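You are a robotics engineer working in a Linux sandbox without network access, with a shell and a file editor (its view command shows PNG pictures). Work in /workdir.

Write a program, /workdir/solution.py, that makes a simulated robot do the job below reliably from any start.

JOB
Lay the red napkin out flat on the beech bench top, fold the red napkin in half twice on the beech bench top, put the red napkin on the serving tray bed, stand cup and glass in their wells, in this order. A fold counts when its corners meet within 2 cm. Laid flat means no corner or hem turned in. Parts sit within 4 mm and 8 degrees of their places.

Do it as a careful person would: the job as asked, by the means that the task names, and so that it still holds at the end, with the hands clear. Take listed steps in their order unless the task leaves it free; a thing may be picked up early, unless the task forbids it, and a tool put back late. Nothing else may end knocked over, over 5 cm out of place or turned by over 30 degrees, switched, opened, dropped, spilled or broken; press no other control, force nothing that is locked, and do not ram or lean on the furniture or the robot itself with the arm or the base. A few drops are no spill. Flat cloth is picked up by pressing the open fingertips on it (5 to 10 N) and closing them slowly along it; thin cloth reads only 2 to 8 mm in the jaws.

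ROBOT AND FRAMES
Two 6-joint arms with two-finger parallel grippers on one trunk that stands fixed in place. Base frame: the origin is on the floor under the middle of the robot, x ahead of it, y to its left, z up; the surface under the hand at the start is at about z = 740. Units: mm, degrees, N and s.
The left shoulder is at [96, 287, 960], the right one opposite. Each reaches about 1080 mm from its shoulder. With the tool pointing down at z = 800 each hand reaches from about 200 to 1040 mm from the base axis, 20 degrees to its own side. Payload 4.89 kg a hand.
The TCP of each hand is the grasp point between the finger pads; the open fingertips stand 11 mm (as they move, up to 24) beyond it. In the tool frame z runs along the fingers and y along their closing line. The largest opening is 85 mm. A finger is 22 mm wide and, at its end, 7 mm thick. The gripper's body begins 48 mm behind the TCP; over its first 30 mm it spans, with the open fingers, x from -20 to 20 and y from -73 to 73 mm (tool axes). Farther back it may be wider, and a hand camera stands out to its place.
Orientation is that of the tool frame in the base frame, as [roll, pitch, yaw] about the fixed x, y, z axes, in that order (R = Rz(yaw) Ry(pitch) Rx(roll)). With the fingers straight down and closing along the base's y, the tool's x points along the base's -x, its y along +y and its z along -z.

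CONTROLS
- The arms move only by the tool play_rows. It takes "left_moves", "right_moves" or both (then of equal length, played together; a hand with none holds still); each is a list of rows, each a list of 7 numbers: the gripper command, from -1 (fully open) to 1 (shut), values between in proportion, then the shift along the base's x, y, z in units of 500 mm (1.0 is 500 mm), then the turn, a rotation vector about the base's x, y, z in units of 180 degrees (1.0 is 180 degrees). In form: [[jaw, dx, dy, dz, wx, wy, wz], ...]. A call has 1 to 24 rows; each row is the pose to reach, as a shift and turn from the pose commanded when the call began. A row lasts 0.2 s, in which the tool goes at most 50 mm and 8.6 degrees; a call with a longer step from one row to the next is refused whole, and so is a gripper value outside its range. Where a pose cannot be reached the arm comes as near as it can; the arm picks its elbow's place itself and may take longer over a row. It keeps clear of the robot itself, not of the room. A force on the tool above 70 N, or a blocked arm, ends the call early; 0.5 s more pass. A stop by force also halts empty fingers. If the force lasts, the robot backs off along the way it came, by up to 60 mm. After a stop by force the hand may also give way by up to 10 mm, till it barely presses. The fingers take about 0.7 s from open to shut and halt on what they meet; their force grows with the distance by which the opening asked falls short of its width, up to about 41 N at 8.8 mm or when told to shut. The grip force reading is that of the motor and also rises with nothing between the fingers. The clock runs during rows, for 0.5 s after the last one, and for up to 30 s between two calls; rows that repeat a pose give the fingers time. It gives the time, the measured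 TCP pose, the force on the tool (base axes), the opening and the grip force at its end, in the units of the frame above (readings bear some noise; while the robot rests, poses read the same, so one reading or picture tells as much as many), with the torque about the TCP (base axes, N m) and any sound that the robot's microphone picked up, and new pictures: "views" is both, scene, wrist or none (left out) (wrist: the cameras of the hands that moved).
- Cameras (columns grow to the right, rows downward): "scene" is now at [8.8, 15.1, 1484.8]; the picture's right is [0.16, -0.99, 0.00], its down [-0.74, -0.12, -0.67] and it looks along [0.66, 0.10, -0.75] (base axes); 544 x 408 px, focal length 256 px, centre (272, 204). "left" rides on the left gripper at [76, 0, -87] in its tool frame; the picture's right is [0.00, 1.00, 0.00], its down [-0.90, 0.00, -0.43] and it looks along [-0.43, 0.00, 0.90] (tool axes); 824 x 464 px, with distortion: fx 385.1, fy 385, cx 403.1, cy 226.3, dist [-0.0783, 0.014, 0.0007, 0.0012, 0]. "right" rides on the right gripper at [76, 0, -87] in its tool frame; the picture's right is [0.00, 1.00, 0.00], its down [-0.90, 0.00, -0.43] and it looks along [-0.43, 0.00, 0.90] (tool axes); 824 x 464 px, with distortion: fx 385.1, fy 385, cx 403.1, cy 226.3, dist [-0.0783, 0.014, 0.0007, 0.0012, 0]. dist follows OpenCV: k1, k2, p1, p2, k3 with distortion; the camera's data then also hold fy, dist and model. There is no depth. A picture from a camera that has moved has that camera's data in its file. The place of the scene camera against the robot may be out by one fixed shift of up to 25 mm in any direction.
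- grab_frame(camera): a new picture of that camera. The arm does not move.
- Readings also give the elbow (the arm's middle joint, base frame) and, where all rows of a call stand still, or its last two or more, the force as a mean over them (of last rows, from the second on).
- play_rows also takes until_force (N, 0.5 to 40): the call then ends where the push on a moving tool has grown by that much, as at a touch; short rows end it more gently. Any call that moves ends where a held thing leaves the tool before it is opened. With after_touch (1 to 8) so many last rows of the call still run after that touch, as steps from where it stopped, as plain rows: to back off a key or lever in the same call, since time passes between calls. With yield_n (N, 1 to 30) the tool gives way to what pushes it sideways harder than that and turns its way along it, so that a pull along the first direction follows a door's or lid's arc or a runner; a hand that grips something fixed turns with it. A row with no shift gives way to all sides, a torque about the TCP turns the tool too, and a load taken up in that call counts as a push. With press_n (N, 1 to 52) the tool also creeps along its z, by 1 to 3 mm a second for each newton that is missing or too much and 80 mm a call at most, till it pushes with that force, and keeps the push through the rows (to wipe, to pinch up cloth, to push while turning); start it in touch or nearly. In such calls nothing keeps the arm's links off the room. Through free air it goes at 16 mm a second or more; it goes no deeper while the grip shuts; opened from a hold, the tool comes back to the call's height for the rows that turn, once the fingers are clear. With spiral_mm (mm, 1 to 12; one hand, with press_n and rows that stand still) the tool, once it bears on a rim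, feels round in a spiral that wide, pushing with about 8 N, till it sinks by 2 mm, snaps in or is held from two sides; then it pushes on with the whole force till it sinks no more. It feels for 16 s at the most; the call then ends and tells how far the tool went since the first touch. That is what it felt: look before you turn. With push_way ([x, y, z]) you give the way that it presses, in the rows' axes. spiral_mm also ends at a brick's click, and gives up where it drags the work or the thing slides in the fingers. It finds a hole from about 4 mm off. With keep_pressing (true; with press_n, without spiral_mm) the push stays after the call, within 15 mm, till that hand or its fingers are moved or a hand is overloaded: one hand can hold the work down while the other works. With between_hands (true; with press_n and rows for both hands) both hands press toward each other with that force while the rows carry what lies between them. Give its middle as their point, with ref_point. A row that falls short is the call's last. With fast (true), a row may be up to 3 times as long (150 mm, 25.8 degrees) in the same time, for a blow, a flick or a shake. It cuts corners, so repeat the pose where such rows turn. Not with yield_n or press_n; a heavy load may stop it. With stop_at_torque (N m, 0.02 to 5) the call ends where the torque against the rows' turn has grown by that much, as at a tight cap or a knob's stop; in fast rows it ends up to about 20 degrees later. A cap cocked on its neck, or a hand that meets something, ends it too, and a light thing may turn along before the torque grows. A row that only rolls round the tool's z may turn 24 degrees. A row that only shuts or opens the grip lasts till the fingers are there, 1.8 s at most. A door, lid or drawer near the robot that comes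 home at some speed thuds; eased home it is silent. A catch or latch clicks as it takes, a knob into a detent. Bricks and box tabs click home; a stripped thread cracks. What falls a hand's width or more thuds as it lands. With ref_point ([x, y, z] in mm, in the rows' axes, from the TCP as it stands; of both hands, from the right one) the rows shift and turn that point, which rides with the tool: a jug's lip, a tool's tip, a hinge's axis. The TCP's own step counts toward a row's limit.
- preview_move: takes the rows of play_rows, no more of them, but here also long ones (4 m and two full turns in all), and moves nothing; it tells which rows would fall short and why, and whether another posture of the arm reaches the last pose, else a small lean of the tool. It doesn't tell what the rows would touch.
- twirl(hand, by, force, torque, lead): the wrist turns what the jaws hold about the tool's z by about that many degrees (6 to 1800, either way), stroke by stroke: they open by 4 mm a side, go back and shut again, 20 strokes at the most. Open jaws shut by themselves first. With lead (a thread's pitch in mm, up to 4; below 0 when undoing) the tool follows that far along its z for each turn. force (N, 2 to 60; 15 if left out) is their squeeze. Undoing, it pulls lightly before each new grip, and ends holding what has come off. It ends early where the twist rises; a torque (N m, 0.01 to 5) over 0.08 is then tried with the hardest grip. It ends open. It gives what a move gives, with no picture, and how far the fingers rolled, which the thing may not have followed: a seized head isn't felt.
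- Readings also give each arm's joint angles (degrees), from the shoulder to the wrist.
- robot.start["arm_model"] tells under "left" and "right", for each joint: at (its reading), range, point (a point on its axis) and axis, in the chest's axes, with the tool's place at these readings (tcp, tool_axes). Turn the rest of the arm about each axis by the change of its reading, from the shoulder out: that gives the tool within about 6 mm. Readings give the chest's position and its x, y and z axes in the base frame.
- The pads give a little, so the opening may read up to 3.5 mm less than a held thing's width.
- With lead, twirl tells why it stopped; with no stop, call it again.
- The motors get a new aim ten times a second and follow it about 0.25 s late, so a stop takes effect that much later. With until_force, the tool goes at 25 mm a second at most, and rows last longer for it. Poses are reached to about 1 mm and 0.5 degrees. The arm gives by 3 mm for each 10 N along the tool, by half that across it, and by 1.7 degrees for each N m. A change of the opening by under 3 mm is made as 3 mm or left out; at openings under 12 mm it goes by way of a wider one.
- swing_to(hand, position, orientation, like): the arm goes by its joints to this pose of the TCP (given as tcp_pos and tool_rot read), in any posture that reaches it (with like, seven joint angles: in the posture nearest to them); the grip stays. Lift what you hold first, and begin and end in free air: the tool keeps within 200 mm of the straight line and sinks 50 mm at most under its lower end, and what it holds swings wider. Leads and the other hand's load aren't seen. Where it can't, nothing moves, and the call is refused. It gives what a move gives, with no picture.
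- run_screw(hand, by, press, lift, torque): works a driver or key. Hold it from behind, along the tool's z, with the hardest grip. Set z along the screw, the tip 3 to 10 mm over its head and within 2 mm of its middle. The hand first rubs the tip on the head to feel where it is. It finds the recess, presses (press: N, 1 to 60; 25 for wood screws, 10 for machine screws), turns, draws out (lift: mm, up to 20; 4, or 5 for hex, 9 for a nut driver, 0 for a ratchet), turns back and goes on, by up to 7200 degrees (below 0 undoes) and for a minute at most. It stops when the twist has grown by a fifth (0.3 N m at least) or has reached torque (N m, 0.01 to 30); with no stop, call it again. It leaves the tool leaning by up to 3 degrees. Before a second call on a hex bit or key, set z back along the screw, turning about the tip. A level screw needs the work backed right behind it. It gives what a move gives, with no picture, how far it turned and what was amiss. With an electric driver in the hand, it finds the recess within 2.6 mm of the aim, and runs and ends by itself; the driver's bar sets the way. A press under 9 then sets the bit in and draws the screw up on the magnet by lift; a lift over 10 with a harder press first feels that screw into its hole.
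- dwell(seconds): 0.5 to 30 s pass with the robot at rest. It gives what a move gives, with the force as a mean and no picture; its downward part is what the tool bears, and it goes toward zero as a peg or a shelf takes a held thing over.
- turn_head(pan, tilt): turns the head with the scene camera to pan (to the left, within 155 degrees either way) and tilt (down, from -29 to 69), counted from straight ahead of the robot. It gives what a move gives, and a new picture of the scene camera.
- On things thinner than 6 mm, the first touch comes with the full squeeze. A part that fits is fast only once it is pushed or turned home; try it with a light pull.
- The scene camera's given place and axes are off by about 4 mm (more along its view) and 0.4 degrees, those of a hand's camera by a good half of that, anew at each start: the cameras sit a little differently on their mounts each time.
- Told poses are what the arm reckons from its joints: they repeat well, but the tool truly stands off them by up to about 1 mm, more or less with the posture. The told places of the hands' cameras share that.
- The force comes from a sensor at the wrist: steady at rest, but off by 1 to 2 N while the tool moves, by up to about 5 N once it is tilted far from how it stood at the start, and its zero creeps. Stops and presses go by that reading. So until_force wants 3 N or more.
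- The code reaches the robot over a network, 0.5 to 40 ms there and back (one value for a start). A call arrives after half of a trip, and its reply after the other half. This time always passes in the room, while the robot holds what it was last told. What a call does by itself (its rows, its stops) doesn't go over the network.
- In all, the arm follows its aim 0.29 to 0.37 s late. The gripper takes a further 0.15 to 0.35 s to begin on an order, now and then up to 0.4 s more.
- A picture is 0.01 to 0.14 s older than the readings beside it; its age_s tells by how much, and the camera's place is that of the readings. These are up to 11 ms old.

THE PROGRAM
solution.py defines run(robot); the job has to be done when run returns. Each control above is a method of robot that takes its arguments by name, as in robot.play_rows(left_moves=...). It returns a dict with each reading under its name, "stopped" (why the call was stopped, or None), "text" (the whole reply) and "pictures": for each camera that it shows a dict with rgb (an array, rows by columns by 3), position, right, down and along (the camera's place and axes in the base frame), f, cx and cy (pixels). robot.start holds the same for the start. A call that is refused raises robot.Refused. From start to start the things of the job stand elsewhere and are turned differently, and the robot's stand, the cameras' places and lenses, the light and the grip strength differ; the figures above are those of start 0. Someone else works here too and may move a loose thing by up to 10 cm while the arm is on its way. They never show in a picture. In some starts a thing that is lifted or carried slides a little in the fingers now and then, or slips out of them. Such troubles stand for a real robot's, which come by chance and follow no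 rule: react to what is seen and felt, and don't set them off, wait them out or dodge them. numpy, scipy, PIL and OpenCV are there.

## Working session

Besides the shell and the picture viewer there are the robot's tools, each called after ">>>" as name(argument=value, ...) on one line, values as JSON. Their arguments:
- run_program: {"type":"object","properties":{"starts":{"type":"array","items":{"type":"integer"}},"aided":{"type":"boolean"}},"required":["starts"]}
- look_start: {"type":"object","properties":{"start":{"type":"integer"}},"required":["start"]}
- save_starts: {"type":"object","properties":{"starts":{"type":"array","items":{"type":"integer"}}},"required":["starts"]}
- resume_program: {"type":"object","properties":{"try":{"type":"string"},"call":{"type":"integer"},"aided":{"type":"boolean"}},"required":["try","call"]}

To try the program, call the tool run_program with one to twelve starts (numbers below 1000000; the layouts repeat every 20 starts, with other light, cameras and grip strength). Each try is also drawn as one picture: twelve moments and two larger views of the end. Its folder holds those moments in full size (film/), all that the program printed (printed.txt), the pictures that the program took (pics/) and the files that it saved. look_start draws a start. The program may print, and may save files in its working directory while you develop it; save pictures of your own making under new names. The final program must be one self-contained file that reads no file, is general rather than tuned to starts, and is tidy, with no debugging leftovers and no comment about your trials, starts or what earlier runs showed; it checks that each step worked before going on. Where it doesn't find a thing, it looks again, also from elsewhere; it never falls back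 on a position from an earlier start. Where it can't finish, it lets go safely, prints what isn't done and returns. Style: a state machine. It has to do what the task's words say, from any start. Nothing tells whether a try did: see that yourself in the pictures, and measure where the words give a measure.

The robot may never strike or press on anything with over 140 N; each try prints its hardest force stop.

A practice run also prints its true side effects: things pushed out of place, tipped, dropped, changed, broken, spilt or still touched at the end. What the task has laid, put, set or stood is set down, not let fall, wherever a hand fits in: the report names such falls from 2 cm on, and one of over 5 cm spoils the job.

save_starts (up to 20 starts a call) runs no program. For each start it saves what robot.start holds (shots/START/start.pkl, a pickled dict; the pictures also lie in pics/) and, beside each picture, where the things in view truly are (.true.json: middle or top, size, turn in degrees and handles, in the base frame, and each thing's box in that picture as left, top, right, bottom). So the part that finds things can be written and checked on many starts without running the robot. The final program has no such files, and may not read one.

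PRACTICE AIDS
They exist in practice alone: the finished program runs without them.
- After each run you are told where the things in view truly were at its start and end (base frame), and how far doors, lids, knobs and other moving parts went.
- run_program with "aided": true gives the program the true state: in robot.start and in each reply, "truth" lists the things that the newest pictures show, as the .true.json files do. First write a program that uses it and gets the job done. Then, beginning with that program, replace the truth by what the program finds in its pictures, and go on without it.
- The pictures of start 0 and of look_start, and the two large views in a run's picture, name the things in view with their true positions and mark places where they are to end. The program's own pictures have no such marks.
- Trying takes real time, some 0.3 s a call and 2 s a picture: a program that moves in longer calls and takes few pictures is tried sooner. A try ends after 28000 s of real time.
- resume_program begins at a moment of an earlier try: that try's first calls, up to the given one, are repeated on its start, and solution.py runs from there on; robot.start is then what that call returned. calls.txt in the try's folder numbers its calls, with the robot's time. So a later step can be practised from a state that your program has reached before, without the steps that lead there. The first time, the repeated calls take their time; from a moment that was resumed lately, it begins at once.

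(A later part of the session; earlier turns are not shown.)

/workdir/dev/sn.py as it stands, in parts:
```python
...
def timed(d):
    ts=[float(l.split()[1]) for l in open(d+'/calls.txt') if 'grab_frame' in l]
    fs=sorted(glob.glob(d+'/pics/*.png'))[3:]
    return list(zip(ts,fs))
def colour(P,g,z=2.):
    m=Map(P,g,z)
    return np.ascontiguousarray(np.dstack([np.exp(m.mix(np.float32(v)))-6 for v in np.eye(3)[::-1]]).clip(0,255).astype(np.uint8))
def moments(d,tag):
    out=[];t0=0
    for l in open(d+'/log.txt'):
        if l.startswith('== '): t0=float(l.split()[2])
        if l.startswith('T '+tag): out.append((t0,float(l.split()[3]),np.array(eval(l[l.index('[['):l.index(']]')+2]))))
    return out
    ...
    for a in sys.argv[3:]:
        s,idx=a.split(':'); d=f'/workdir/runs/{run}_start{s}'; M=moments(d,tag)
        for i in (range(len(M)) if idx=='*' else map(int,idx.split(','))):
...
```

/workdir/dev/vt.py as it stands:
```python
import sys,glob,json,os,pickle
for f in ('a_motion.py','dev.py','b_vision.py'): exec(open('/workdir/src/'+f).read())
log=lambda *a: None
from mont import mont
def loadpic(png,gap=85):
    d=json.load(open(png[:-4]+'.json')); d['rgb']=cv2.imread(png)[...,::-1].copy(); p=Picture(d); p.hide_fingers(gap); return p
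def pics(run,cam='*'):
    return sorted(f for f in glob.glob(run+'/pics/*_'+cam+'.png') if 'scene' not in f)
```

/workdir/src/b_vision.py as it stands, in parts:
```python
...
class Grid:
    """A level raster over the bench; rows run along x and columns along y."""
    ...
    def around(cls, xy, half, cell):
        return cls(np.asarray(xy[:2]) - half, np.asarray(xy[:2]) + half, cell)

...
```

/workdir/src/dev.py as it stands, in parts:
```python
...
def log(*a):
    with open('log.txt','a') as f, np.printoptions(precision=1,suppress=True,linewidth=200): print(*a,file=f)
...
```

View /workdir/dev/m.png

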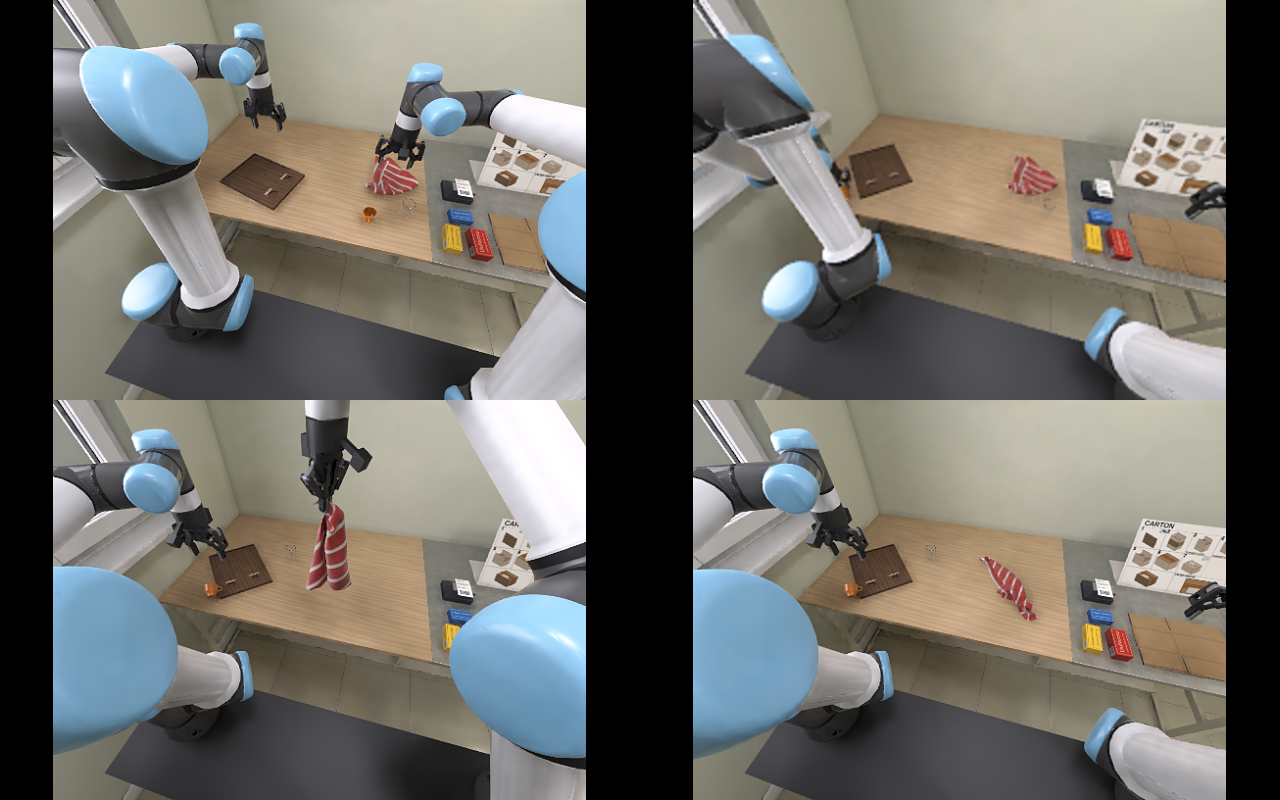

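```bash
cd /workdir/runs; cat 047_start9/log.txt | cut -c1-260; echo; cat 036_start9/log.txt 037_start9/log.txt | cut -c1-260; echo; cat 058_start4/log.txt 059_start4/log.txt | cut -c1-240
```

```text
variant {'op': 64, 'tail': 12, 'w': 22, 'hover': 30, 'press': 4}
T start t 132.3 [[483, 44, 741], [842, 73, 743], [845, 69, 743], [493, 38, 743]] open 0.52 top 755.0 pairs [  5.   11.8 362.9]
pinched t 148.4 | l [523.6, 198.4, 741.9, -85.5, 0.0, -0.1] F[0.9, -1.1, 8.4] gap 3.2 ff 11.0 | r [530.9, 67.4, 742.7, 94.9, 0.2, 0.4] F[0.1, 1.5, 10.5] gap 3.5 ff 14.0
T pinched t 148.4 [[506, 47, 740], [813, 61, 741], [815, 57, 742], [518, 40, 741]] open 0.45 top 769.0 pairs [  4.6  13.9 309.2]
T hang t 155.3 [[501, 44, 1015], [511, 35, 757], [512, 19, 764], [498, 39, 1032]] open 0.05 top 1069.0 pairs [ 17.5  18.  275.3]
gaps [3.2, 3.2]
T lower t 158.8 [[730, 64, 830], [542, 45, 743], [557, 25, 750], [728, 59, 847]] open 0.33 top 884.0 pairs [ 17.8  26.  213.6]
T hover t 161.9 [[559, 49, 744], [537, 45, 741], [555, 24, 747], [547, 43, 760]] open 0.24 top 797.0 pairs [20.9 21.6 28.3]
corr [ -2.7 -12. ]
T pressed t 165.7 [[582, 49, 743], [536, 43, 741], [555, 23, 746], [543, 32, 742]] open 0.24 top 775.0 pairs [13.1 15.5 46.4]
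T wiped t 168.8 [[589, 48, 742], [542, 44, 740], [560, 23, 742], [545, 34, 741]] open 0.25 top 771.0 pairs [10.5 18.6 47.2]
T off t 170.6 [[590, 48, 743], [543, 43, 741], [561, 22, 745], [529, 26, 741]] open 0.26 top 773.0 pairs [22.  27.9 64.9]

variant {'tests': [[44, 31, 20, 10, 15], [44, 31, 20, 10, 15], [44, 31, 20, 10, 15], [44, 31, 20, 10, 15], [44, 31, 20, 5, 15], [44, 31, 20, 5, 15]]}
T start t 132.3 [[483, 44, 741], [842, 73, 743], [845, 69, 743], [493, 38, 743]] open 0.52 top 755.0 pairs [  5.   11.8 362.9]
(44, 31, 20, 10, 15) l gap 9.9 9.9 z up [ 1. 97.] | offs before [-3.  4.] up [52. 13.] after [9. 6.] z [5. 5.] len 353 316
(44, 31, 20, 10, 15) r gap 5.1 2.9 z up [ 75. 106.] | offs before [-30.  16.] up [ 3. 12.] after [-14.  10.] z [4. 9.] len 329 305
(44, 31, 20, 10, 15) l gap 1.9 1.9 z up [ 6. 96.] | offs before [11.  7.] up [57.  7.] after [12.  0.] z [5. 2.] len 338 293
(44, 31, 20, 10, 15) r gap 8.8 8.3 z up [ 76. 121.] | offs before [-36.  20.] up [-4.  8.] after [-4.  9.] z [1. 8.] len 324 310
(44, 31, 20, 5, 15) l gap 3.2 3.2 z up [ 97. 106.] | offs before [11.  1.] up [ 8. -2.] after [11.  3.] z [1. 1.] len 333 276
(44, 31, 20, 5, 15) r gap 3.5 3.5 z up [ 74. 104.] | offs before [-51.  26.] up [-8.  7.] after [24. 17.] z [1. 1.] len 279 293
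variant {'tests': [[72, 45, 20, 10, 15], [72, 45, 20, 10, 15], [72, 45, 20, 10, 15], [72, 45, 20, 10, 15], [60, 45, 20, 10, 15], [60, 45, 20, 10, 15]]}
T start t 132.3 [[483, 44, 741], [842, 73, 743], [845, 69, 743], [493, 38, 743]] open 0.52 top 755.0 pairs [  5.   11.8 362.9]
(72, 45, 20, 10, 15) l gap 3.2 3.2 z up [93. 96.] | offs before [-3.  4.] up [-2.  6.] after [-24.   8.] z [1. 1.] len 305 312
(72, 45, 20, 10, 15) r gap 4.8 4.8 z up [ 98. 107.] | offs before [-16.   7.] up [-9.  6.] after [-16.  13.] z [1. 1.] len 315 311
(72, 45, 20, 10, 15) l gap 3.2 3.2 z up [90. 89.] | offs before [-12.  14.] up [-1. 14.] after [-4. 22.] z [1. 1.] len 303 285
(72, 45, 20, 10, 15) r gap 6.7 3.5 z up [ 83. 106.] | offs before [-21.  17.] up [-3. 16.] after [-9. 16.] z [1. 1.] len 300 300
(60, 45, 20, 10, 15) l gap 5.1 3.2 z up [89. 86.] | offs before [-10.  19.] up [ 3. 24.] after [-9. 34.] z [1. 1.] len 284 278
(60, 45, 20, 10, 15) r gap 4.0 4.0 z up [90. 99.] | offs before [-13.  22.] up [14. 11.] after [19. 21.] z [ 1. 10.] len 279 313

variant {'L': 25, 'tilt': 25, 'g': 64, 'deep': 18, 'arc': [[3, 12], [12, 24]], 'back': 35, 'end': 12}
290 165 0 216 left hand would fall short: row 1, 2 (row 1: joint 6 at its end (1 is at the shoulder); short by 77.0 mm and 75.0 degrees; another posture of the arm reaches the last pose)
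290 165 15 173 every row is in reach
290 165 25 153 every row is in reach
290 70 15 263 every row is in reach
290 70 25 248 every row is in reach
340 165 25 181 every row is in reach
340 165 35 165 every row is in reach
340 70 35 257 every row is in reach
Q start t 249.3 [[793, -184, 1], [779, 149, 16], [450, 180, 1], [454, -176, 1]] sides 334 331 356 339 diag 500 460 top 16.0 open 0.99
Q edge t 261.8 [[750, -188, 1], [740, 145, 16], [425, 180, -17], [429, -175, -21]] sides 333 319 355 322 diag 491 448 top 16.0 open 0.94
face t 270.3 | l [430.9, 165.7, 747.0, 90.0, 25.1, 0.3] F[-0.2, 1.4, -0.3] gap 1.9 ff 23.7 | r [430.2, -161.0, 746.0, -90.0, 25.1, -0.0] F[2.0, 0.1, 0.1] gap 0.7 ff 23.9
Q gripped t 270.3 [[750, -188, 1], [740, 145, 16], [432, 179, 4], [421, -166, -22]] sides 333 310 346 331 diag 486 447 top 16.0 open 0.93
SETBACK stopped: stopped in row 7 (right hand): the held thing left the tool; the commanded pose is now the measured one END
variant {}
Q start t 249.3 [[793, -184, 1], [779, 149, 16], [450, 180, 1], [454, -176, 1]] sides 334 331 356 339 diag 500 460 top 16.0 open 0.99
Q swept t 255.9 [[793, -184, 1], [789, 159, 18], [450, 180, 1], [454, -176, 1]] sides 343 340 356 339 diag 500 474 top 18.0 open 0.99
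stretch 25 F 2.2
Q held t 264.9 [[787, -179, 1], [797, 167, 18], [451, 175, 1], [438, -184, 1]] sides 347 347 359 349 diag 488 502 top 18.0 open 0.98
Q free t 265.9 [[787, -177, 1], [796, 166, 17], [453, 175, 1], [448, -179, 1]] sides 343 343 354 339 diag 485 490 top 17.0 open 0.96
stretch 22 F 1.4
Q held t 274.6 [[797, -183, 1], [790, 163, 18], [443, 183, 0], [448, -178, 1]] sides 346 348 361 349 diag 509 483 top 18.0 open 0.99
Q free t 275.7 [[796, -182, 1], [790, 163, 18], [447, 181, 1], [448, -178, 1]] sides 345 344 359 348 diag 504 483 top 18.0 open 0.99
stretch 24 F 1.8
Q held t 284.6 [[792, -177, 1], [797, 169, 18], [451, 176, 1], [438, -185, 1]] sides 346 346 361 354 diag 491 504 top 18.0 open 0.99
Q free t 285.6 [[794, -173, 1], [797, 170, 17], [453, 178, 1], [451, -177, 1]] sides 343 344 355 343 diag 489 490 top 17.0 open 0.97
```

```bash
cd /workdir/runs; for s in 5 6 9; do grep -E "^T (inspected|pinch|hang|FOLD)|^F[12] plan|^fold|^quad" 071_start$s/log.txt | tail -13 | cut -c1-260; echo; done; cat ../src/x_r.py ../src/x_k.py | cut -c1-240
```

```text
T inspected t 335.2 [[795, -193, 747], [440, -184, 741], [446, 164, 753], [789, 135, 767]] open 0.98 top 767.0 pairs [328.7 344.5 499.3]
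quad share 1.001 sides [357.7 349.4 353.6 354.5] diag [499.5 501.2] blunt [1.5 5.5 4.7 0.6] dents [ 4.8 17.7 10.2  1. ] corners [[449.0, 162.0], [437.0, -195.0], [787.0, -205.0], [803.0, 148.0]]
T inspected t 352.6 [[790, -198, 751], [436, -189, 741], [448, 159, 754], [799, 149, 757]] open 0.99 top 757.0 pairs [347.2 348.4 496.3]
F1 plan [514.5 -26. ] {'left': array([625.6, 151.4, 740. , -92.2,  -0. ,  -0. ]), 'right': array([ 613. , -173.1,  740. ,   87.8,    0. ,    0. ])}
T pinch1 t 362.1 [[772, -200, 750], [453, -189, 741], [467, 163, 753], [783, 149, 757]] open 0.91 top 757.0 pairs [316.3 319.3 474.1]
T hang t 367.4 [[360, -211, 785], [353, -208, 786], [338, 139, 783], [375, 135, 786]] open 0.1 top 961.0 pairs [  7.7  37.3 350.7]
fold1 sides [362.7 176.7 356.4 178.5] blunt [2.8 6.3 2.1 2.9] dents [ 3.   8.  10.2  7.3] corners [[440.0, 146.0], [439.0, -217.0], [615.0, -204.0], [619.0, 152.0]]
T FOLD1 t 379.1 [[439, -212, 741], [438, -208, 741], [442, 140, 758], [438, 143, 741]] open 0.51 top 758.0 pairs [  4.1  17.7 355. ]
F2 plan [514.5 -26. ] {'left': array([ 592.4,  -27. ,  740. , -176.8,  -11. ,   -0.6]), 'right': array([474.3, -33.5, 740. ,   3.2,  11. ,   0.6])}
T pinch2 t 398.2 [[437, -177, 741], [436, -172, 741], [455, 108, 758], [456, 115, 741]] open 0.41 top 772.0 pairs [  5.1  18.4 292.6]
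T hang t 406.3 [[355, -130, 805], [360, -124, 811], [343, -115, 813], [364, -109, 800]] open 0.06 top 982.0 pairs [ 9.8 19.  25.4]
fold2 sides [169.6 204.6 175.2 171.3] blunt [5.9 2.2 6.8 1.3] dents [ 1.3 -0.   4.9  3.9] corners [[623.0, 50.0], [454.0, 66.0], [460.0, -139.0], [634.0, -121.0]]
T FOLD2 t 419.4 [[465, -135, 746], [473, -133, 744], [460, -113, 756], [454, -111, 742]] open 0.27 top 766.0 pairs [ 8.5 15.4 29.1]

T hang t 279.7 [[804, -175, 1104], [780, 159, 1108], [798, 163, 772], [838, -168, 784]] open 0.07 top 1116.0 pairs [321.9 333.6 473.8]
quad share 0.987 sides [357.4 346.8 350.8 349.7] diag [498.1 495.3] blunt [3.4 2.3 3.9 1.9] dents [ 2.1 13.8  7.8  3.3] corners [[761.0, 178.0], [404.0, 171.0], [411.0, -176.0], [762.0, -172.0]]
T inspected t 294.7 [[414, -177, 741], [409, 171, 743], [761, 178, 747], [759, -173, 749]] open 0.97 top 752.0 pairs [345.1 348.  496.5]
F1 plan [514.5  -6. ] {'left': array([582.5, 168.3, 740. , -89.3,   0. ,  -0. ]), 'right': array([ 586.3, -157.4,  740. ,   90.7,    0. ,    0. ])}
T pinch1 t 308.7 [[431, -182, 741], [427, 175, 741], [743, 183, 747], [743, -174, 749]] open 0.9 top 758.0 pairs [312.2 316.2 480.2]
T hang t 314.0 [[369, -195, 791], [349, 159, 783], [348, 170, 788], [375, -182, 787]] open 0.09 top 960.0 pairs [ 12.1  14.9 365.6]
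fold1 sides [176.9 369.5 176.8 356.4] blunt [2.9 3.9 3.8 2.7] dents [ 4.4  0.9  2.2 10.7] corners [[617.0, 174.0], [440.0, 171.0], [444.0, -198.0], [620.0, -183.0]]
T FOLD1 t 325.4 [[448, -198, 743], [441, 160, 743], [442, 172, 741], [441, -185, 741]] open 0.52 top 756.0 pairs [ 12.2  14.9 370.1]
F2 plan [514.5  -6. ] {'left': array([ 591.9,   -5.5,  740. , -177.1,  -11. ,   -0.6]), 'right': array([469.8, -11.7, 740. ,   2.9,  11. ,   0.6])}
T pinch2 t 346.4 [[441, -162, 744], [445, 118, 741], [450, 135, 741], [445, -161, 741]] open 0.42 top 774.0 pairs [  5.1  17.7 297.2]
T hang t 354.3 [[346, -106, 805], [339, -82, 815], [340, -75, 798], [335, -94, 802]] open 0.07 top 980.0 pairs [16.6 18.1 32.3]
fold2 sides [207.9 180.1 166.8 171.1] blunt [ 4.5  3.8 10.3  1.5] dents [-0.2  4.6  7.6  3.8] corners [[464.0, 96.0], [457.0, -111.0], [636.0, -97.0], [633.0, 70.0]]
T FOLD2 t 367.1 [[458, -109, 742], [465, -84, 746], [452, -78, 746], [456, -99, 748]] open 0.26 top 764.0 pairs [11.8 14.3 31.8]

T inspected t 362.0 [[414, -174, 747], [422, 159, 741], [762, 178, 741], [761, -170, 741]] open 0.97 top 758.0 pairs [333.2 340.5 495. ]
quad share 0.989 sides [352.5 339.6 346.1 354.4] diag [485.2 499.3] blunt [3.8 3.  1.6 5.8] dents [8.  9.1 6.  1.8] corners [[412.0, 172.0], [420.0, -180.0], [760.0, -167.0], [767.0, 179.0]]
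T inspected t 379.4 [[414, -174, 747], [412, 170, 741], [762, 178, 741], [761, -170, 741]] open 0.98 top 752.0 pairs [344.1 347.1 495. ]
quad share 1.001 sides [358.4 355.4 347.  351.4] diag [500.2 498.4] blunt [3.6 9.3 2.7 0.9] dents [ 1.8 12.1 11.7  4.6] corners [[763.0, 181.0], [404.0, 174.0], [418.0, -182.0], [764.0, -171.0]]
T inspected t 394.7 [[413, -175, 746], [410, 173, 741], [762, 178, 741], [764, -172, 741]] open 0.99 top 750.0 pairs [348.  350.  496.4]
T hang t 415.2 [[392, -174, 771], [373, 171, 785], [400, 145, 1131], [420, -174, 1105]] open 0.09 top 1131.0 pairs [320.7 335.2 481.1]
quad share 0.996 sides [353.1 355.8 346.6 348.3] diag [500.8 491.7] blunt [3.6 4.3 5.4 1.8] dents [ 2.1 12.8 11.2  3. ] corners [[795.0, 170.0], [442.0, 167.0], [446.0, -189.0], [792.0, -179.0]]
T inspected t 431.9 [[444, -183, 744], [443, 166, 741], [790, 168, 747], [795, -179, 741]] open 0.98 top 752.0 pairs [347.1 347.1 492.9]
quad share 0.998 sides [349.  358.3 349.3 349.3] diag [499.  495.1] blunt [2.8 6.9 6.1 1.6] dents [ 2.9 14.1 12.5 -1.2] corners [[789.0, 169.0], [440.0, 167.0], [444.0, -191.0], [793.0, -180.0]]
T inspected t 447.2 [[444, -185, 742], [443, 166, 741], [790, 168, 747], [795, -179, 741]] open 0.98 top 752.0 pairs [347.1 347.1 494.3]
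F1 plan [466.5  -4. ] {'left': array([614.6, 162.8, 740. , -89.5,   0. ,  -0. ]), 'right': array([ 617.7, -163.3,  740. ,   90.5,    0. ,    0. ])}
T pinch1 t 470.1 [[463, -187, 744], [461, 165, 741], [773, 174, 744], [777, -181, 741]] open 0.89 top 760.0 pairs [312.1 314.1 475.8]
T hang t 475.8 [[299, -192, 788], [305, 159, 785], [324, 168, 788], [303, -182, 786]] open 0.09 top 960.0 pairs [ 11.   21.2 360.9]



class Exp(Job):
    def setup(self, low, high, tray):
        b=Bench.__new__(Bench); b.low,b.high=np.array(low,float),np.array(high,float); Arm.walls=b.high
        self.layout=Layout(b,Tray(tray[:2],tray[2]),())
    def oc(self,tag,quiet=False):
        H=self.hands; H.call('grab_frame',camera='scene'); n=thing(H)
        if n is None: log('Q',tag,'unseen'); return None
        oc=np.array(n['own_corners'],float); d=lambda i,j: round(norm(oc[i]-oc[j]))
        if not quiet: log('Q',tag,'t',H.reading['time_s'],(oc-[0,0,740]).astype(int).tolist(),'sides',d(0,1),d(1,2),d(2,3),d(3,0),'diag',d(0,2),d(1,3),'top',n['top_z']-740,'open',n['lies_open'])
        self.napkin_xy=np.array(n['centre'][:2],float); return oc[:,:2]
    def shot(self,name,xy=None,height=380,half=220,px=520):
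        xy=self.napkin_xy if xy is None else xy
        g=Grid.around(xy,half,2*half/px); m=Map([self.view(xy,height)],g,2.)
        im=np.dstack([np.exp(m.mix(np.float32(v)))-6 for v in np.eye(3)[::-1]]).clip(0,255).astype(np.uint8)
        cv2.imwrite(name+'.png',im[::-1,::-1])
    def pull(self,a,b,force,hold,press=10,most=40,stride=5):
        hands=self.hands
        for grips in pairs_of_grips(a,b):
            hover={h:at_height(p,HOVER) for h,p in grips.items()}
            if hands.route(hover) is None: continue
            hands.travel(hover,gap=0.0)
            hands.move({h:[at_height(p,4)] for h,p in grips.items()},step=25.0)
            hands.grip(HANDS,[0]*5,press_n=press)
            w=unit(grips['left'][:2]-grips['right'][:2]); out=[]
            for k in range(most//stride):
                hands.move({h:[shifted(p,SIDE[h]*w*stride/2)] for h,p in hands.poses().items()},step=2.5,press_n=press)
                f=(hands.force('right')[:2]-hands.force('left')[:2])@w/2; out.append(float(round(f,1)))
                if f>force: break
            log('pulled',out,round(norm(hands.pose('left')[:2]-hands.pose('right')[:2])-norm(a-b))); self.oc('held')
            if hold: hands.call('dwell',seconds=hold)
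            hands.move({h:[at_height(p,HOVER)] for h,p in hands.poses().items()})
            return self.oc('free')
        log('no grips')
def run(robot):
    V.update(variant()); E=Exp(robot); E.setup(*V.get('layout',[(435,-295),(1225,895),(673,481,253)]))
    try: experiment(E,E.hands)
    except Setback as e: log('SETBACK',e,'END')
    pass
def stretch(E,a,b,amount,press=4):
    H=E.hands
    for grips in pairs_of_grips(a,b):
        hover={h:at_height(p,HOVER) for h,p in grips.items()}
        if H.route(hover) is None: continue
        H.travel(hover,gap=0.0); H.move({h:[at_height(p,4)] for h,p in grips.items()},step=25.0)
        H.grip(HANDS,[0]*5,press_n=press); w=unit(grips['left'][:2]-grips['right'][:2])
        H.move({h:[shifted(p,SIDE[h]*w*amount/2)] for h,p in H.poses().items()},step=2.0,press_n=press)
        log('stretch',round(amount),'F',((H.force('right')[:2]-H.force('left')[:2])@w/2).round(1)); E.oc('held')
        H.move({h:[at_height(p,HOVER)] for h,p in H.poses().items()}); return
def low(E,name,yaws=(45,135),hand='right',dist=300,z=110):
    H=E.hands; ims=[]
    for yaw in yaws:
        p=nearest_yaw(hand,looking_down(E.napkin_xy-dist*heading(yaw),z,yaw,-35))
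        try: H.travel({hand:p})
        except Setback: continue
        ims.append(np.uint8(H.picture(hand).rgb[:340,:,::-1])[::-1,::-1])
    if ims: cv2.imwrite(name+'.png',np.vstack(ims))
def arrange(grips,mid,z,turn,tilt=0,extra=0,keep=0):
    c=middle_of(grips)
    return {h:within_reach(h,pose(np.asarray(mid)+turned((p[:2]-c)*(1+extra/2/norm(p[:2]-c)),turn),z,p[3]+turn,keep*turned(p[4:],turn)+(-tilt,0))) for h,p in grips.items()}
def through(H,stages,step,**k): H.move({h:[s[h] for s in stages] for h in HANDS},step=step,**k)
def edge_lay(E,g,length,y,margin,turn,op,tag,lift=None,extra=0,tilt=0,z=40):
    H=E.hands; xe=E.layout.bench.low[0]; c=middle_of(g); top=length+35
    st=[arrange(g,c+d,zz,0,keep=1) for d,zz in (lift or [(0,100),(0,top)])]; c=middle_of(st[-1]); goal=np.array([xe-25,y]); n=1+int(abs(turn)/15)
    st+=[arrange(g,c+(goal-c)*k/n,top,turn*k/n,0,extra*k/n,min(1,2-2*k/n)) for k in range(1,n+1)]
    through(H,st,40); H.call('dwell',seconds=1); E.oc(tag+' hang')
    through(H,[arrange(g,goal,z+15,turn,0,extra)],30); H.call('dwell',seconds=V.get('rest',0.5)); E.oc(tag+' below')
    through(H,[arrange(g,(xe+60,y),z,turn,tilt,extra),arrange(g,(xe+length+margin-25,y),V.get('z2',25),turn,tilt,extra),arrange(g,(xe+length+margin,y),8,turn,tilt,extra)],V.get('speed',20)); E.oc(tag+' laid')
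    E.release(HANDS,op); return E.oc(tag+' off')
def best_grip(h,xy,closing,turn=0):
    return min((nearest_yaw(h,pose(xy,0,bearing(closing)+t)) for t in (90,-90)),key=lambda p:abs(p[3]+turn/2-Arm(h,p).azimuth))
def look(E,h=430,cell=1.5):
    E.cloth=E.see_napkin(height=h,cell=cell); q=Quad(E.cloth); log('quad',round(q.area/NAPKIN**2,3),'sides',q.sides,'diag',q.diagonals,'blunt',q.bluntness,'dents',q.dents); return q
def facing(q,way): return int(np.argmin([left_of(q.along(k))@way for k in range(4)]))
def relay_far(E,y=0):
    q=look(E); k=facing(q,np.array([1,0])); n=left_of(q.along(k)); s=V.get('side',42)/q.sides[k]
    pts=sorted([q.on_side(k,t)+12*n for t in (s,1-s)],key=lambda p:-p[1])
    g={h:best_grip(h,p,n) for h,p in zip(HANDS,pts)}; E.pinch(g,40)
    return edge_lay(E,g,330,y,30,wrap(90-bearing(pts[0]-pts[1])),40,'RE',lift=[(0,100),(150*n,250),(300*n,365)],extra=V.get('x0',0))
def fold1(E,y=0):
    q=look(E); k=facing(q,np.array([0,1])); a,b=q.on_side(k),q.on_side(k+2); u=unit(b-a); i=V.get('in1',14)
    g={'left':best_grip('left',a+i*u,left_of(u)),'right':best_grip('right',b-i*u,left_of(u))}; E.pinch(g,V.get('op1',44),9)
    oc=edge_lay(E,g,175,y,V.get('m1',40),wrap(90-bearing(a-b)),30,'F1',extra=V.get('x1',0),tilt=V.get('t1',20))
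    pairs(oc,'F1'); return oc
def pairs(oc,tag):
    D=cdist(oc,oc); log('R',tag,np.sort(D[np.triu_indices(4,1)]).round(0),(oc-oc.mean(0)).round().astype(int).tolist() if tag=='F2' else '')
def fold2(E,y=0):
    H=E.hands; q=look(E,380,1.0); k=facing(q,np.array([1,0])); a,b=q.on_side(k),q.on_side(k+2); u=unit(b-a)
    pa,pb=a+V.get('ins',18)*u,b-V.get('inh',40)*u
    le=V.get('lean',12); g={'left':nearest_yaw('left',pose(pa,0,bearing(u),le*u),prefer=-170),'right':nearest_yaw('right',pose(pb,0,bearing(-u),-le*u))}
    log('grips',g,clearance(*g.values()))
    op=V.get('op2',76); H.travel({h:at_height(p,HOVER) for h,p in g.items()},gap=op)
    H.move({h:[at_height(p,7)] for h,p in g.items()},step=25.0)
    H.grip(HANDS,[op]*5+list(np.arange(op-V.get('cs',15),11,-V.get('cs',15)))+[V.get('ask',0)]*5,press_n=V.get('f2',10)); show(H,'pinched'); H.holding={h:'napkin' for h in HANDS}; E.oc('pinched')
    oc=edge_lay(E,g,175,y,V.get('m2',50),wrap(90-bearing(a-b)),30,'F2',extra=V.get('x2',0),tilt=V.get('t2',20))
    pairs(oc,'F2'); return oc
def wide_shot(E,name,half=150,px=440):
    g=Grid.around(E.napkin_xy,half,2*half/px); m=Map([E.view(E.napkin_xy,330)],g,4.)
    im=np.dstack([np.exp(m.mix(np.float32(v)))-6 for v in np.eye(3)[::-1]]).clip(0,255).astype(np.uint8); cv2.imwrite(name+'.png',im[::-1,::-1])
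```

```bash
cd /workdir/dev; cat > pp.py <<'E'
# pp.py run start t0 t1 ... : raw hand pictures in a time window
from sn import *
ims=[]
for a in sys.argv[2:]:
    s,t0,t1=a.split(':'); d=f'/workdir/runs/{sys.argv[1]}_start{s}'
    for t,f in timed(d):
        if float(t0)<=t<=float(t1) and 'scene' not in f:
            im=cv2.imread(f); cv2.putText(im,f'{s} {t} {f[-12:]}',(3,15),0,0.55,(0,255,0),2); ims.append(im)
n=int(os.environ.get('COLS',2)); sc=float(os.environ.get('SC',0.85))
while len(ims)%n: ims.append(ims[0]*0)
cv2.imwrite('m.png',cv2.resize(np.vstack([np.hstack(ims[i:i+n]) for i in range(0,len(ims),n)]),None,fx=sc,fy=sc,interpolation=cv2.INTER_AREA))
E
python3 pp.py 071 5:390:399 6:338:347
```

```text
(no output)
```

View /workdir/dev/m.png

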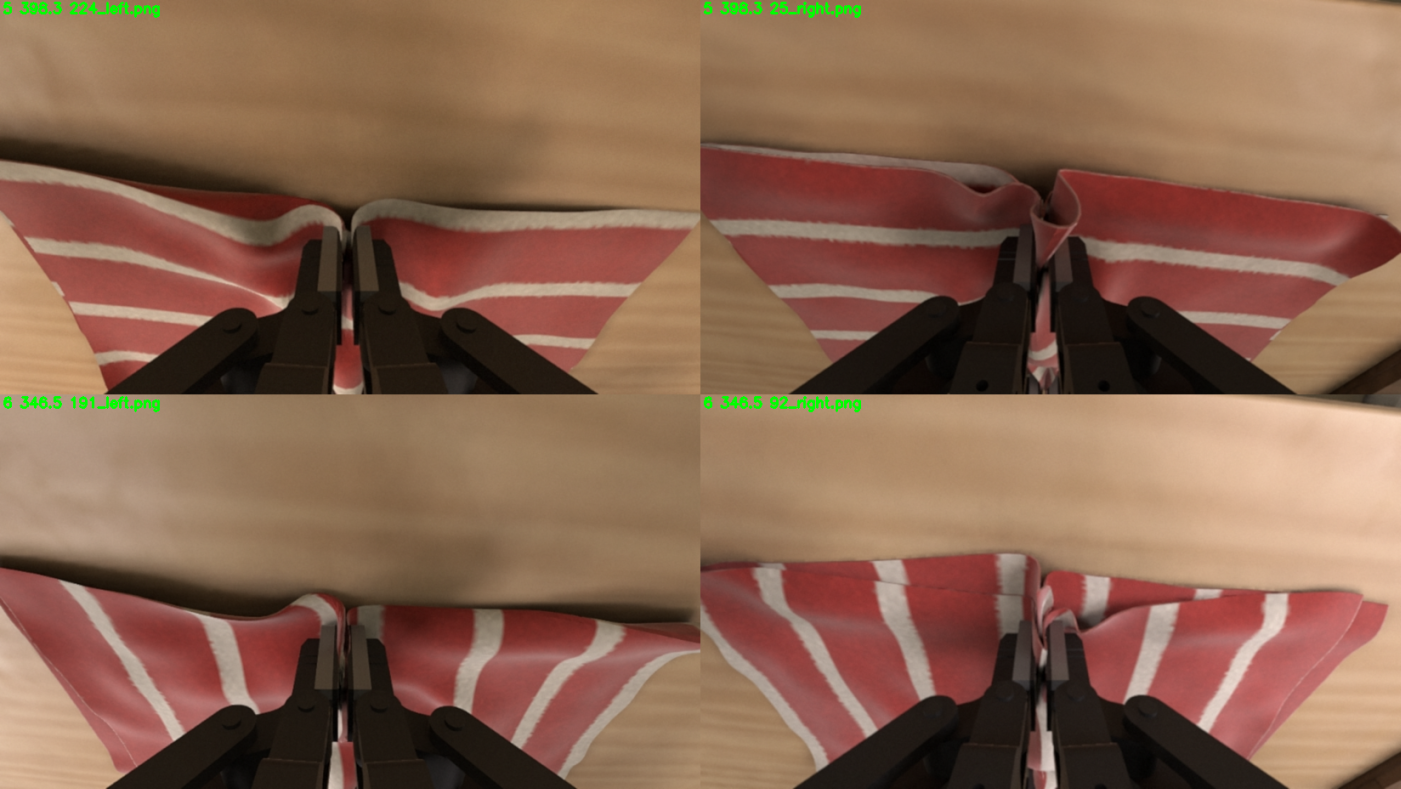

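```bash
cd /workdir/dev; for d in ../runs/054_start*; do echo "# $(basename $d) $(head -1 $d/log.txt | cut -c1-100)"; grep -E "^Q|^pinched|SETBACK" $d/log.txt | sed -E 's/^pinched.*gap ([0-9.]+) ff.*gap ([0-9.]+) ff.*/  gaps \1 \2/' | tr '\n' ';' | cut -c1-520; echo; done; HALF=150 PX=460 COLS=3 python3 sn.py 071 inspected 0:0 1:0 3:0 5:0 7:0 9:0
```

```text
# 054_start15 variant {'taut1': 328, 'wait': 1}
SETBACK the way is out of reach or too near the other arm;Q heap 219 127 124 209 diag 94 97 z [1, 10, 13, 9];  gaps 6.5 6.0;  gaps 2.5 2.5;  gaps 3.2 2.5;Q flat 349 349 354 349 diag 508 482 z [1, 1, 1, 1];Q ironed 349 349 354 349 diag 508 482 z [1, 1, 1, 1];  gaps 2.8 2.5;  gaps 7.5 6.0;

# 054_start16 variant {'taut1': 328, 'lines': ['13', 'a', 'b', '13'], 'force': 8, 'hold': 5}
SETBACK the glass has moved;SETBACK the glass is not where it was;Q heap 185 91 125 207 diag 95 93 z [1, 13, 14, 9];  gaps 0.0 2.5;SETBACK the left hand has no cloth END;

# 054_start19 variant {'taut1': 328, 'lines': ['13'], 'force': 2, 'hold': 0}
Q heap 225 113 125 233 diag 116 100 z [1, 17, 13, 9];  gaps 0.0 3.0;SETBACK the left hand has no cloth END;

# 054_start2 variant {'taut1': 328, 'lines': ['a', 'b', '13'], 'force': 5, 'hold': 2}
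Q heap 217 143 135 212 diag 81 98 z [1, 18, 19, 9];  gaps 0.0 4.8;SETBACK the left hand has no cloth END;

# 054_start22 variant {'taut1': 328, 'lines': ['13'], 'force': 5, 'hold': 0}
Q heap 217 143 135 212 diag 81 98 z [1, 18, 19, 9];  gaps 0.0 2.7;SETBACK the left hand has no cloth END;

# 054_start27 variant {'taut1': 328, 'lines': ['13'], 'force': 5, 'hold': 25}
Q heap 200 104 122 211 diag 99 103 z [1, 15, 13, 9];  gaps 0.0 6.8;SETBACK the left hand has no cloth END;

# 054_start29 variant {'taut1': 328, 'lines': ['13'], 'force': 8, 'hold': 5}
SETBACK loop END;

# 054_start3 variant {'taut1': 328, 'lines': ['13', '02', '13'], 'force': 5, 'hold': 2}
Q heap 193 99 123 208 diag 95 97 z [1, 16, 13, 9];  gaps 0.0 3.1;SETBACK the left hand has no cloth END;

# 054_start4 variant {'taut1': 328, 'lines': ['13', 'a', 'b'], 'force': 2, 'hold': 0}
Q heap 206 104 123 217 diag 103 91 z [1, 15, 12, 9];

# 054_start5 variant {'taut1': 328}
Q heap 208 108 123 217 diag 104 100 z [1, 14, 14, 9];  gaps 0.0 3.6;SETBACK the left hand has no cloth END;

# 054_start7 variant {'taut1': 328, 'lines': ['13', 'a', 'b'], 'force': 5, 'hold': 0}
Q heap 200 104 122 211 diag 99 103 z [1, 15, 13, 9];  gaps 0.0 3.1;SETBACK the left hand has no cloth END;

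# 054_start9 variant {'taut1': 328, 'lines': ['13', 'a', 'b'], 'force': 5, 'hold': 15}
Q heap 199 106 122 206 diag 94 94 z [1, 18, 15, 9];  gaps 0.0 2.9;SETBACK the left hand has no cloth END;
```

View /workdir/dev/m.png

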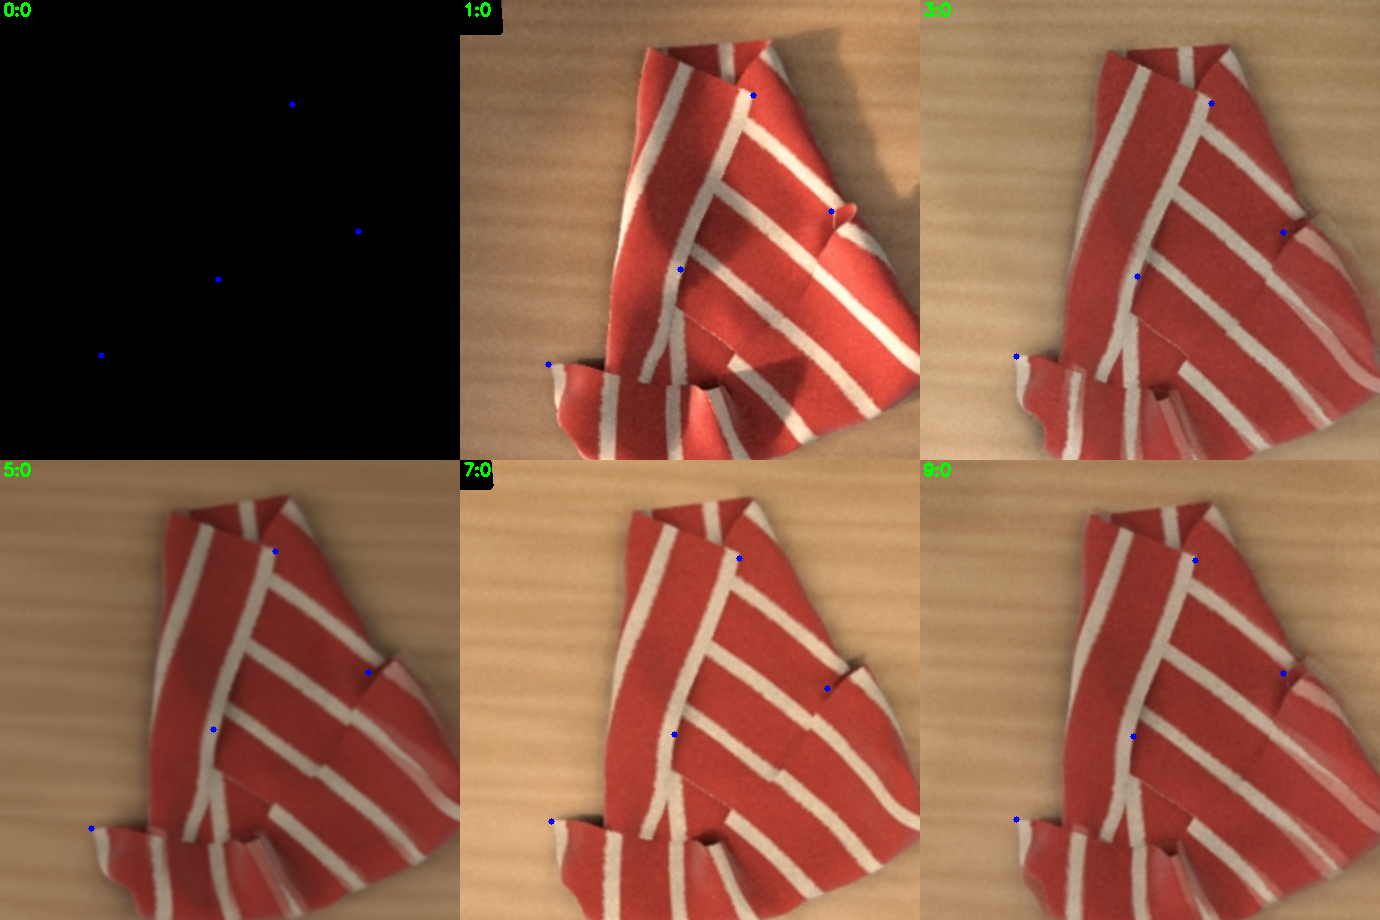

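```bash
cd /workdir/dev; cat > dm.py <<'E'
# which corners were pinched at the tip, and how high they stand in later flat states
import sys,glob,re,numpy as np
for run in sys.argv[1:]:
  for d in sorted(glob.glob(f'/workdir/runs/{run}_start*'),key=lambda d:int(d.split('start')[1])):
    out=[];state='';last=None;pend=None
    for l in open(d+'/log.txt'):
        if l.startswith('== '): state=l.split()[1]
        if l.startswith('T ') and '[[' in l:
            oc=np.array(eval(l[l.index('[['):l.index(']]')+2])); op=float(l.split('open')[1].split()[0])
            if l.startswith('T hang') and state.startswith('hang'):
                top=oc[:,2].max(); out.append('h'+''.join(str(i) for i in range(4) if oc[i,2]>(1205 if state=='hang_from_one' else 1085)))
            elif l.startswith('T hang') and state=='relay': out.append('r'+''.join(str(i) for i in range(4) if oc[i,2]>1000))
            elif l.startswith('T inspected') and op>0.9: out.append('['+' '.join(str(z-740) for z in oc[:,2])+']')
    if any('[' in o for o in out): print(d[-11:],*out)
E
python3 dm.py 051 053 071; cat ../runs/052_start4/printed.txt | cut -c1-200; cat ../runs/055_start4/log.txt | cut -c1-200
```

```text
/051_start2 h0 h0 h03 h2 h12 h23 h2 h0 h0 h01 r23 [1 11 4 1] [1 11 4 1] [1 11 4 1]
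/051_start3 h h3 h3 h23 r01 [1 1 8 1] r23 [1 1 18 1] [1 1 10 1]
/051_start4 h0 h0 h01 r23 [1 16 1 1] [1 16 1 1] [1 16 1 1] [1 16 1 1] h2 h0 h2 h0 h0 h03
/051_start5 h0 h0 h01 r23 [1 14 1 1] r01 [4 17 1 1] [4 17 1 1] [4 17 1 1] h2 h h1 h1 h01
/051_start7 h h3 h3 h03 r01 [11 4 11 1] [11 4 11 1] [11 4 11 1] h1 h3 h3 h23 r01 [1 17 9 1]
051_start12 h0 h h01 h1 h3 h1 h1 h01 r03 [6 1 4 14]
/053_start2 h0 h0 r12 [7 3 12 3] [7 1 7 3] [7 1 7 3] [7 1 7 3] [7 1 7 3]
/053_start3 h0 h0 h01 r23 [4 11 1 1] [4 10 1 1] r01 [7 15 1 1] [5 15 1 1] [5 12 1 1]
/053_start5 h0 h0 r12 [5 1 14 7] r03 [1 1 13 15] [1 1 11 15] [2 1 11 12] [2 1 11 13]
/053_start8 h h3 h3 h03 r12 r03 [4 1 11 9] [2 1 11 7] h1 h h1 h1
053_start11 h h0 h0 h03 r12 [4 21 1 1] [4 21 1 1] [4 11 1 1] r03 [8 12 1 5] [8 11 1 2]
053_start13 h0 h0 h01 r23 [12 10 1 1]
053_start14 h0 h0 h01 [16 16 1 1] r23 [9 13 1 2] r01 [17 15 1 1] [11 13 1 1]
053_start16 h0 h0 h01 r23 [9 21 2 0] [9 16 2 0] r01 [15 26 1 1] [15 26 1 1] [12 20 1 1]
/071_start0 h0 h2 h0 h0 h0 r23 [5 24 1 1] [6 24 -14 1] r01 [13 22 1 1] r23 [11 24 2 1] [11 24 -9 1] r01 [4 36 1 1]
/071_start2 h0 h h1 h1 h01 r23 [1 1 10 17] r01 [1 2 9 11] [1 1 9 13] r23 [1 1 10 27] r01 [4 1 9 18] [1 1 9 18] [3 1 8 16]
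/071_start5 h0 h0 h03 r12 [1 1 21 2] r03 [7 1 16 27] [7 1 13 27] [11 1 14 17]
/071_start6 h0 h2 h2 h23 r01 [1 3 7 9]
/071_start9 h0 h2 h0 h2 h2 h23 r01 [7 1 1 1] [7 1 1 1] [6 1 1 1] r23 [4 1 7 1] [2 1 7 1]
071_start11 h0 h2 h0 h2 h0 h0 h0 r23 [1 2 1 1] [1 2 1 1] r01 [1 10 1 1]
[[793.0, -184.0, 741.0], [779.0, 149.0, 756.0], [450.0, 180.0, 741.0], [454.0, -176.0, 741.0]]
[ WARN:0@614.085] global loadsave.cpp:1063 imwrite_ Unsupported depth image for selected encoder is fallbacked to CV_8U.
end [ 0.   0.1 -0.6] 4.0 [791. 160. 757.]
4 0 [[793.0, -184.0, 741.0], [791.0, 160.0, 757.0], [450.0, 180.0, 741.0], [454.0, -176.0, 741.0]]
end [-1.4 -1.9  2.9] 1.2 [816. 188. 740.]
4 2 [[803.0, -166.0, 743.0], [798.0, 164.0, 757.0], [465.0, 189.0, 741.0], [458.0, -169.0, 741.0]]
variant {'pulls': [[1, 3, 4, 0], [1, 3, 7, 10]]}
Q start t 249.3 [[793, -184, 1], [779, 149, 16], [450, 180, 1], [454, -176, 1]] sides 334 331 356 339 diag 500 460 top 16.0 open 0.99
pulled [2.7, 2.9, 3.5, 3.9, 4.0, 4.2] 32
Q held t 263.2 [[783, -175, 1], [788, 159, 16], [456, 170, 1], [435, -187, 1]] sides 334 333 358 348 diag 475 495 top 16.0 open 0.95
Q free t 264.3 [[786, -169, 3], [788, 159, 16], [459, 173, 1], [455, -176, 1]] sides 328 330 349 331 diag 473 473 top 16.0 open 0.93
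pulled [2.3, 3.5, 3.6, 4.1, 4.4, 4.8, 5.4, 6.0, 6.4, 7.2] 54
Q held t 279.1 [[778, -153, 1], [806, 177, 18], [480, 161, 1], [437, -191, 1]] sides 332 327 355 343 diag 433 521 top 18.0 open 0.85
Q free t 290.7 [[796, -146, 1], [809, 179, 16], [482, 175, 1], [475, -155, 1]] sides 326 327 330 321 diag 449 473 top 16.0 open 0.87
```

```bash
cd /workdir/dev; cat > hp.py <<'E'
from sn import *
ims=[]
for a in sys.argv[1:]:
    run,s=a.split(':'); d=f'/workdir/runs/{run}_start{s}'; t0,t1,oc=moments(d,'inspected')[0]
    P=[loadpic(f) for t,f in timed(d) if t0<t<=t1+0.05 and 'scene' not in f]
    g=Grid.around(oc[:,:2].mean(0)-(25,20),175,0.5); im=colour(P,g,12.)
    for q in oc: cv2.circle(im,tuple(((q[:2]-g.low)/g.cell)[::-1].astype(int).tolist()),3,(255,0,0),-1)
    im=np.ascontiguousarray(im[::-1,::-1]); cv2.putText(im,a,(3,15),0,0.55,(0,255,0),2); ims.append(im)
cv2.imwrite('m.png',np.hstack(ims))
E
python3 hp.py 071:1 071:7; for s in 0 1 2 3 4 5 6 7 8 9 10 11; do grep -m1 "^T inspected" ../runs/071_start$s/log.txt | python3 -c "
import sys,numpy as np
l=sys.stdin.read(); oc=np.array(eval(l[l.index('[['):l.index(']]')+2])); v=oc[3]-oc[0]; print($s, oc[:,:2].mean(0), round(np.degrees(np.arctan2(v[1],v[0]))), round(np.hypot(*v[:2])))"; done
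```

```text
0 [ 908.75 -104.75] -37 206
1 [ 718.5  -208.25] -37 221
2 [ 862.5 -103. ] -56 212
3 [ 818.5 -191. ] -38 208
4 [865.5 -97. ] -28 217
5 [ 805.   -179.25] -34 217
6 [ 792.   -273.25] -31 234
7 [ 741.  -127.5] -35 211
8 [ 742.25 -306.5 ] -27 203
9 [ 755.5  -208.75] -35 206
10 [ 901.5 -274.5] -28 226
11 [ 724.  -277.5] -34 207
```

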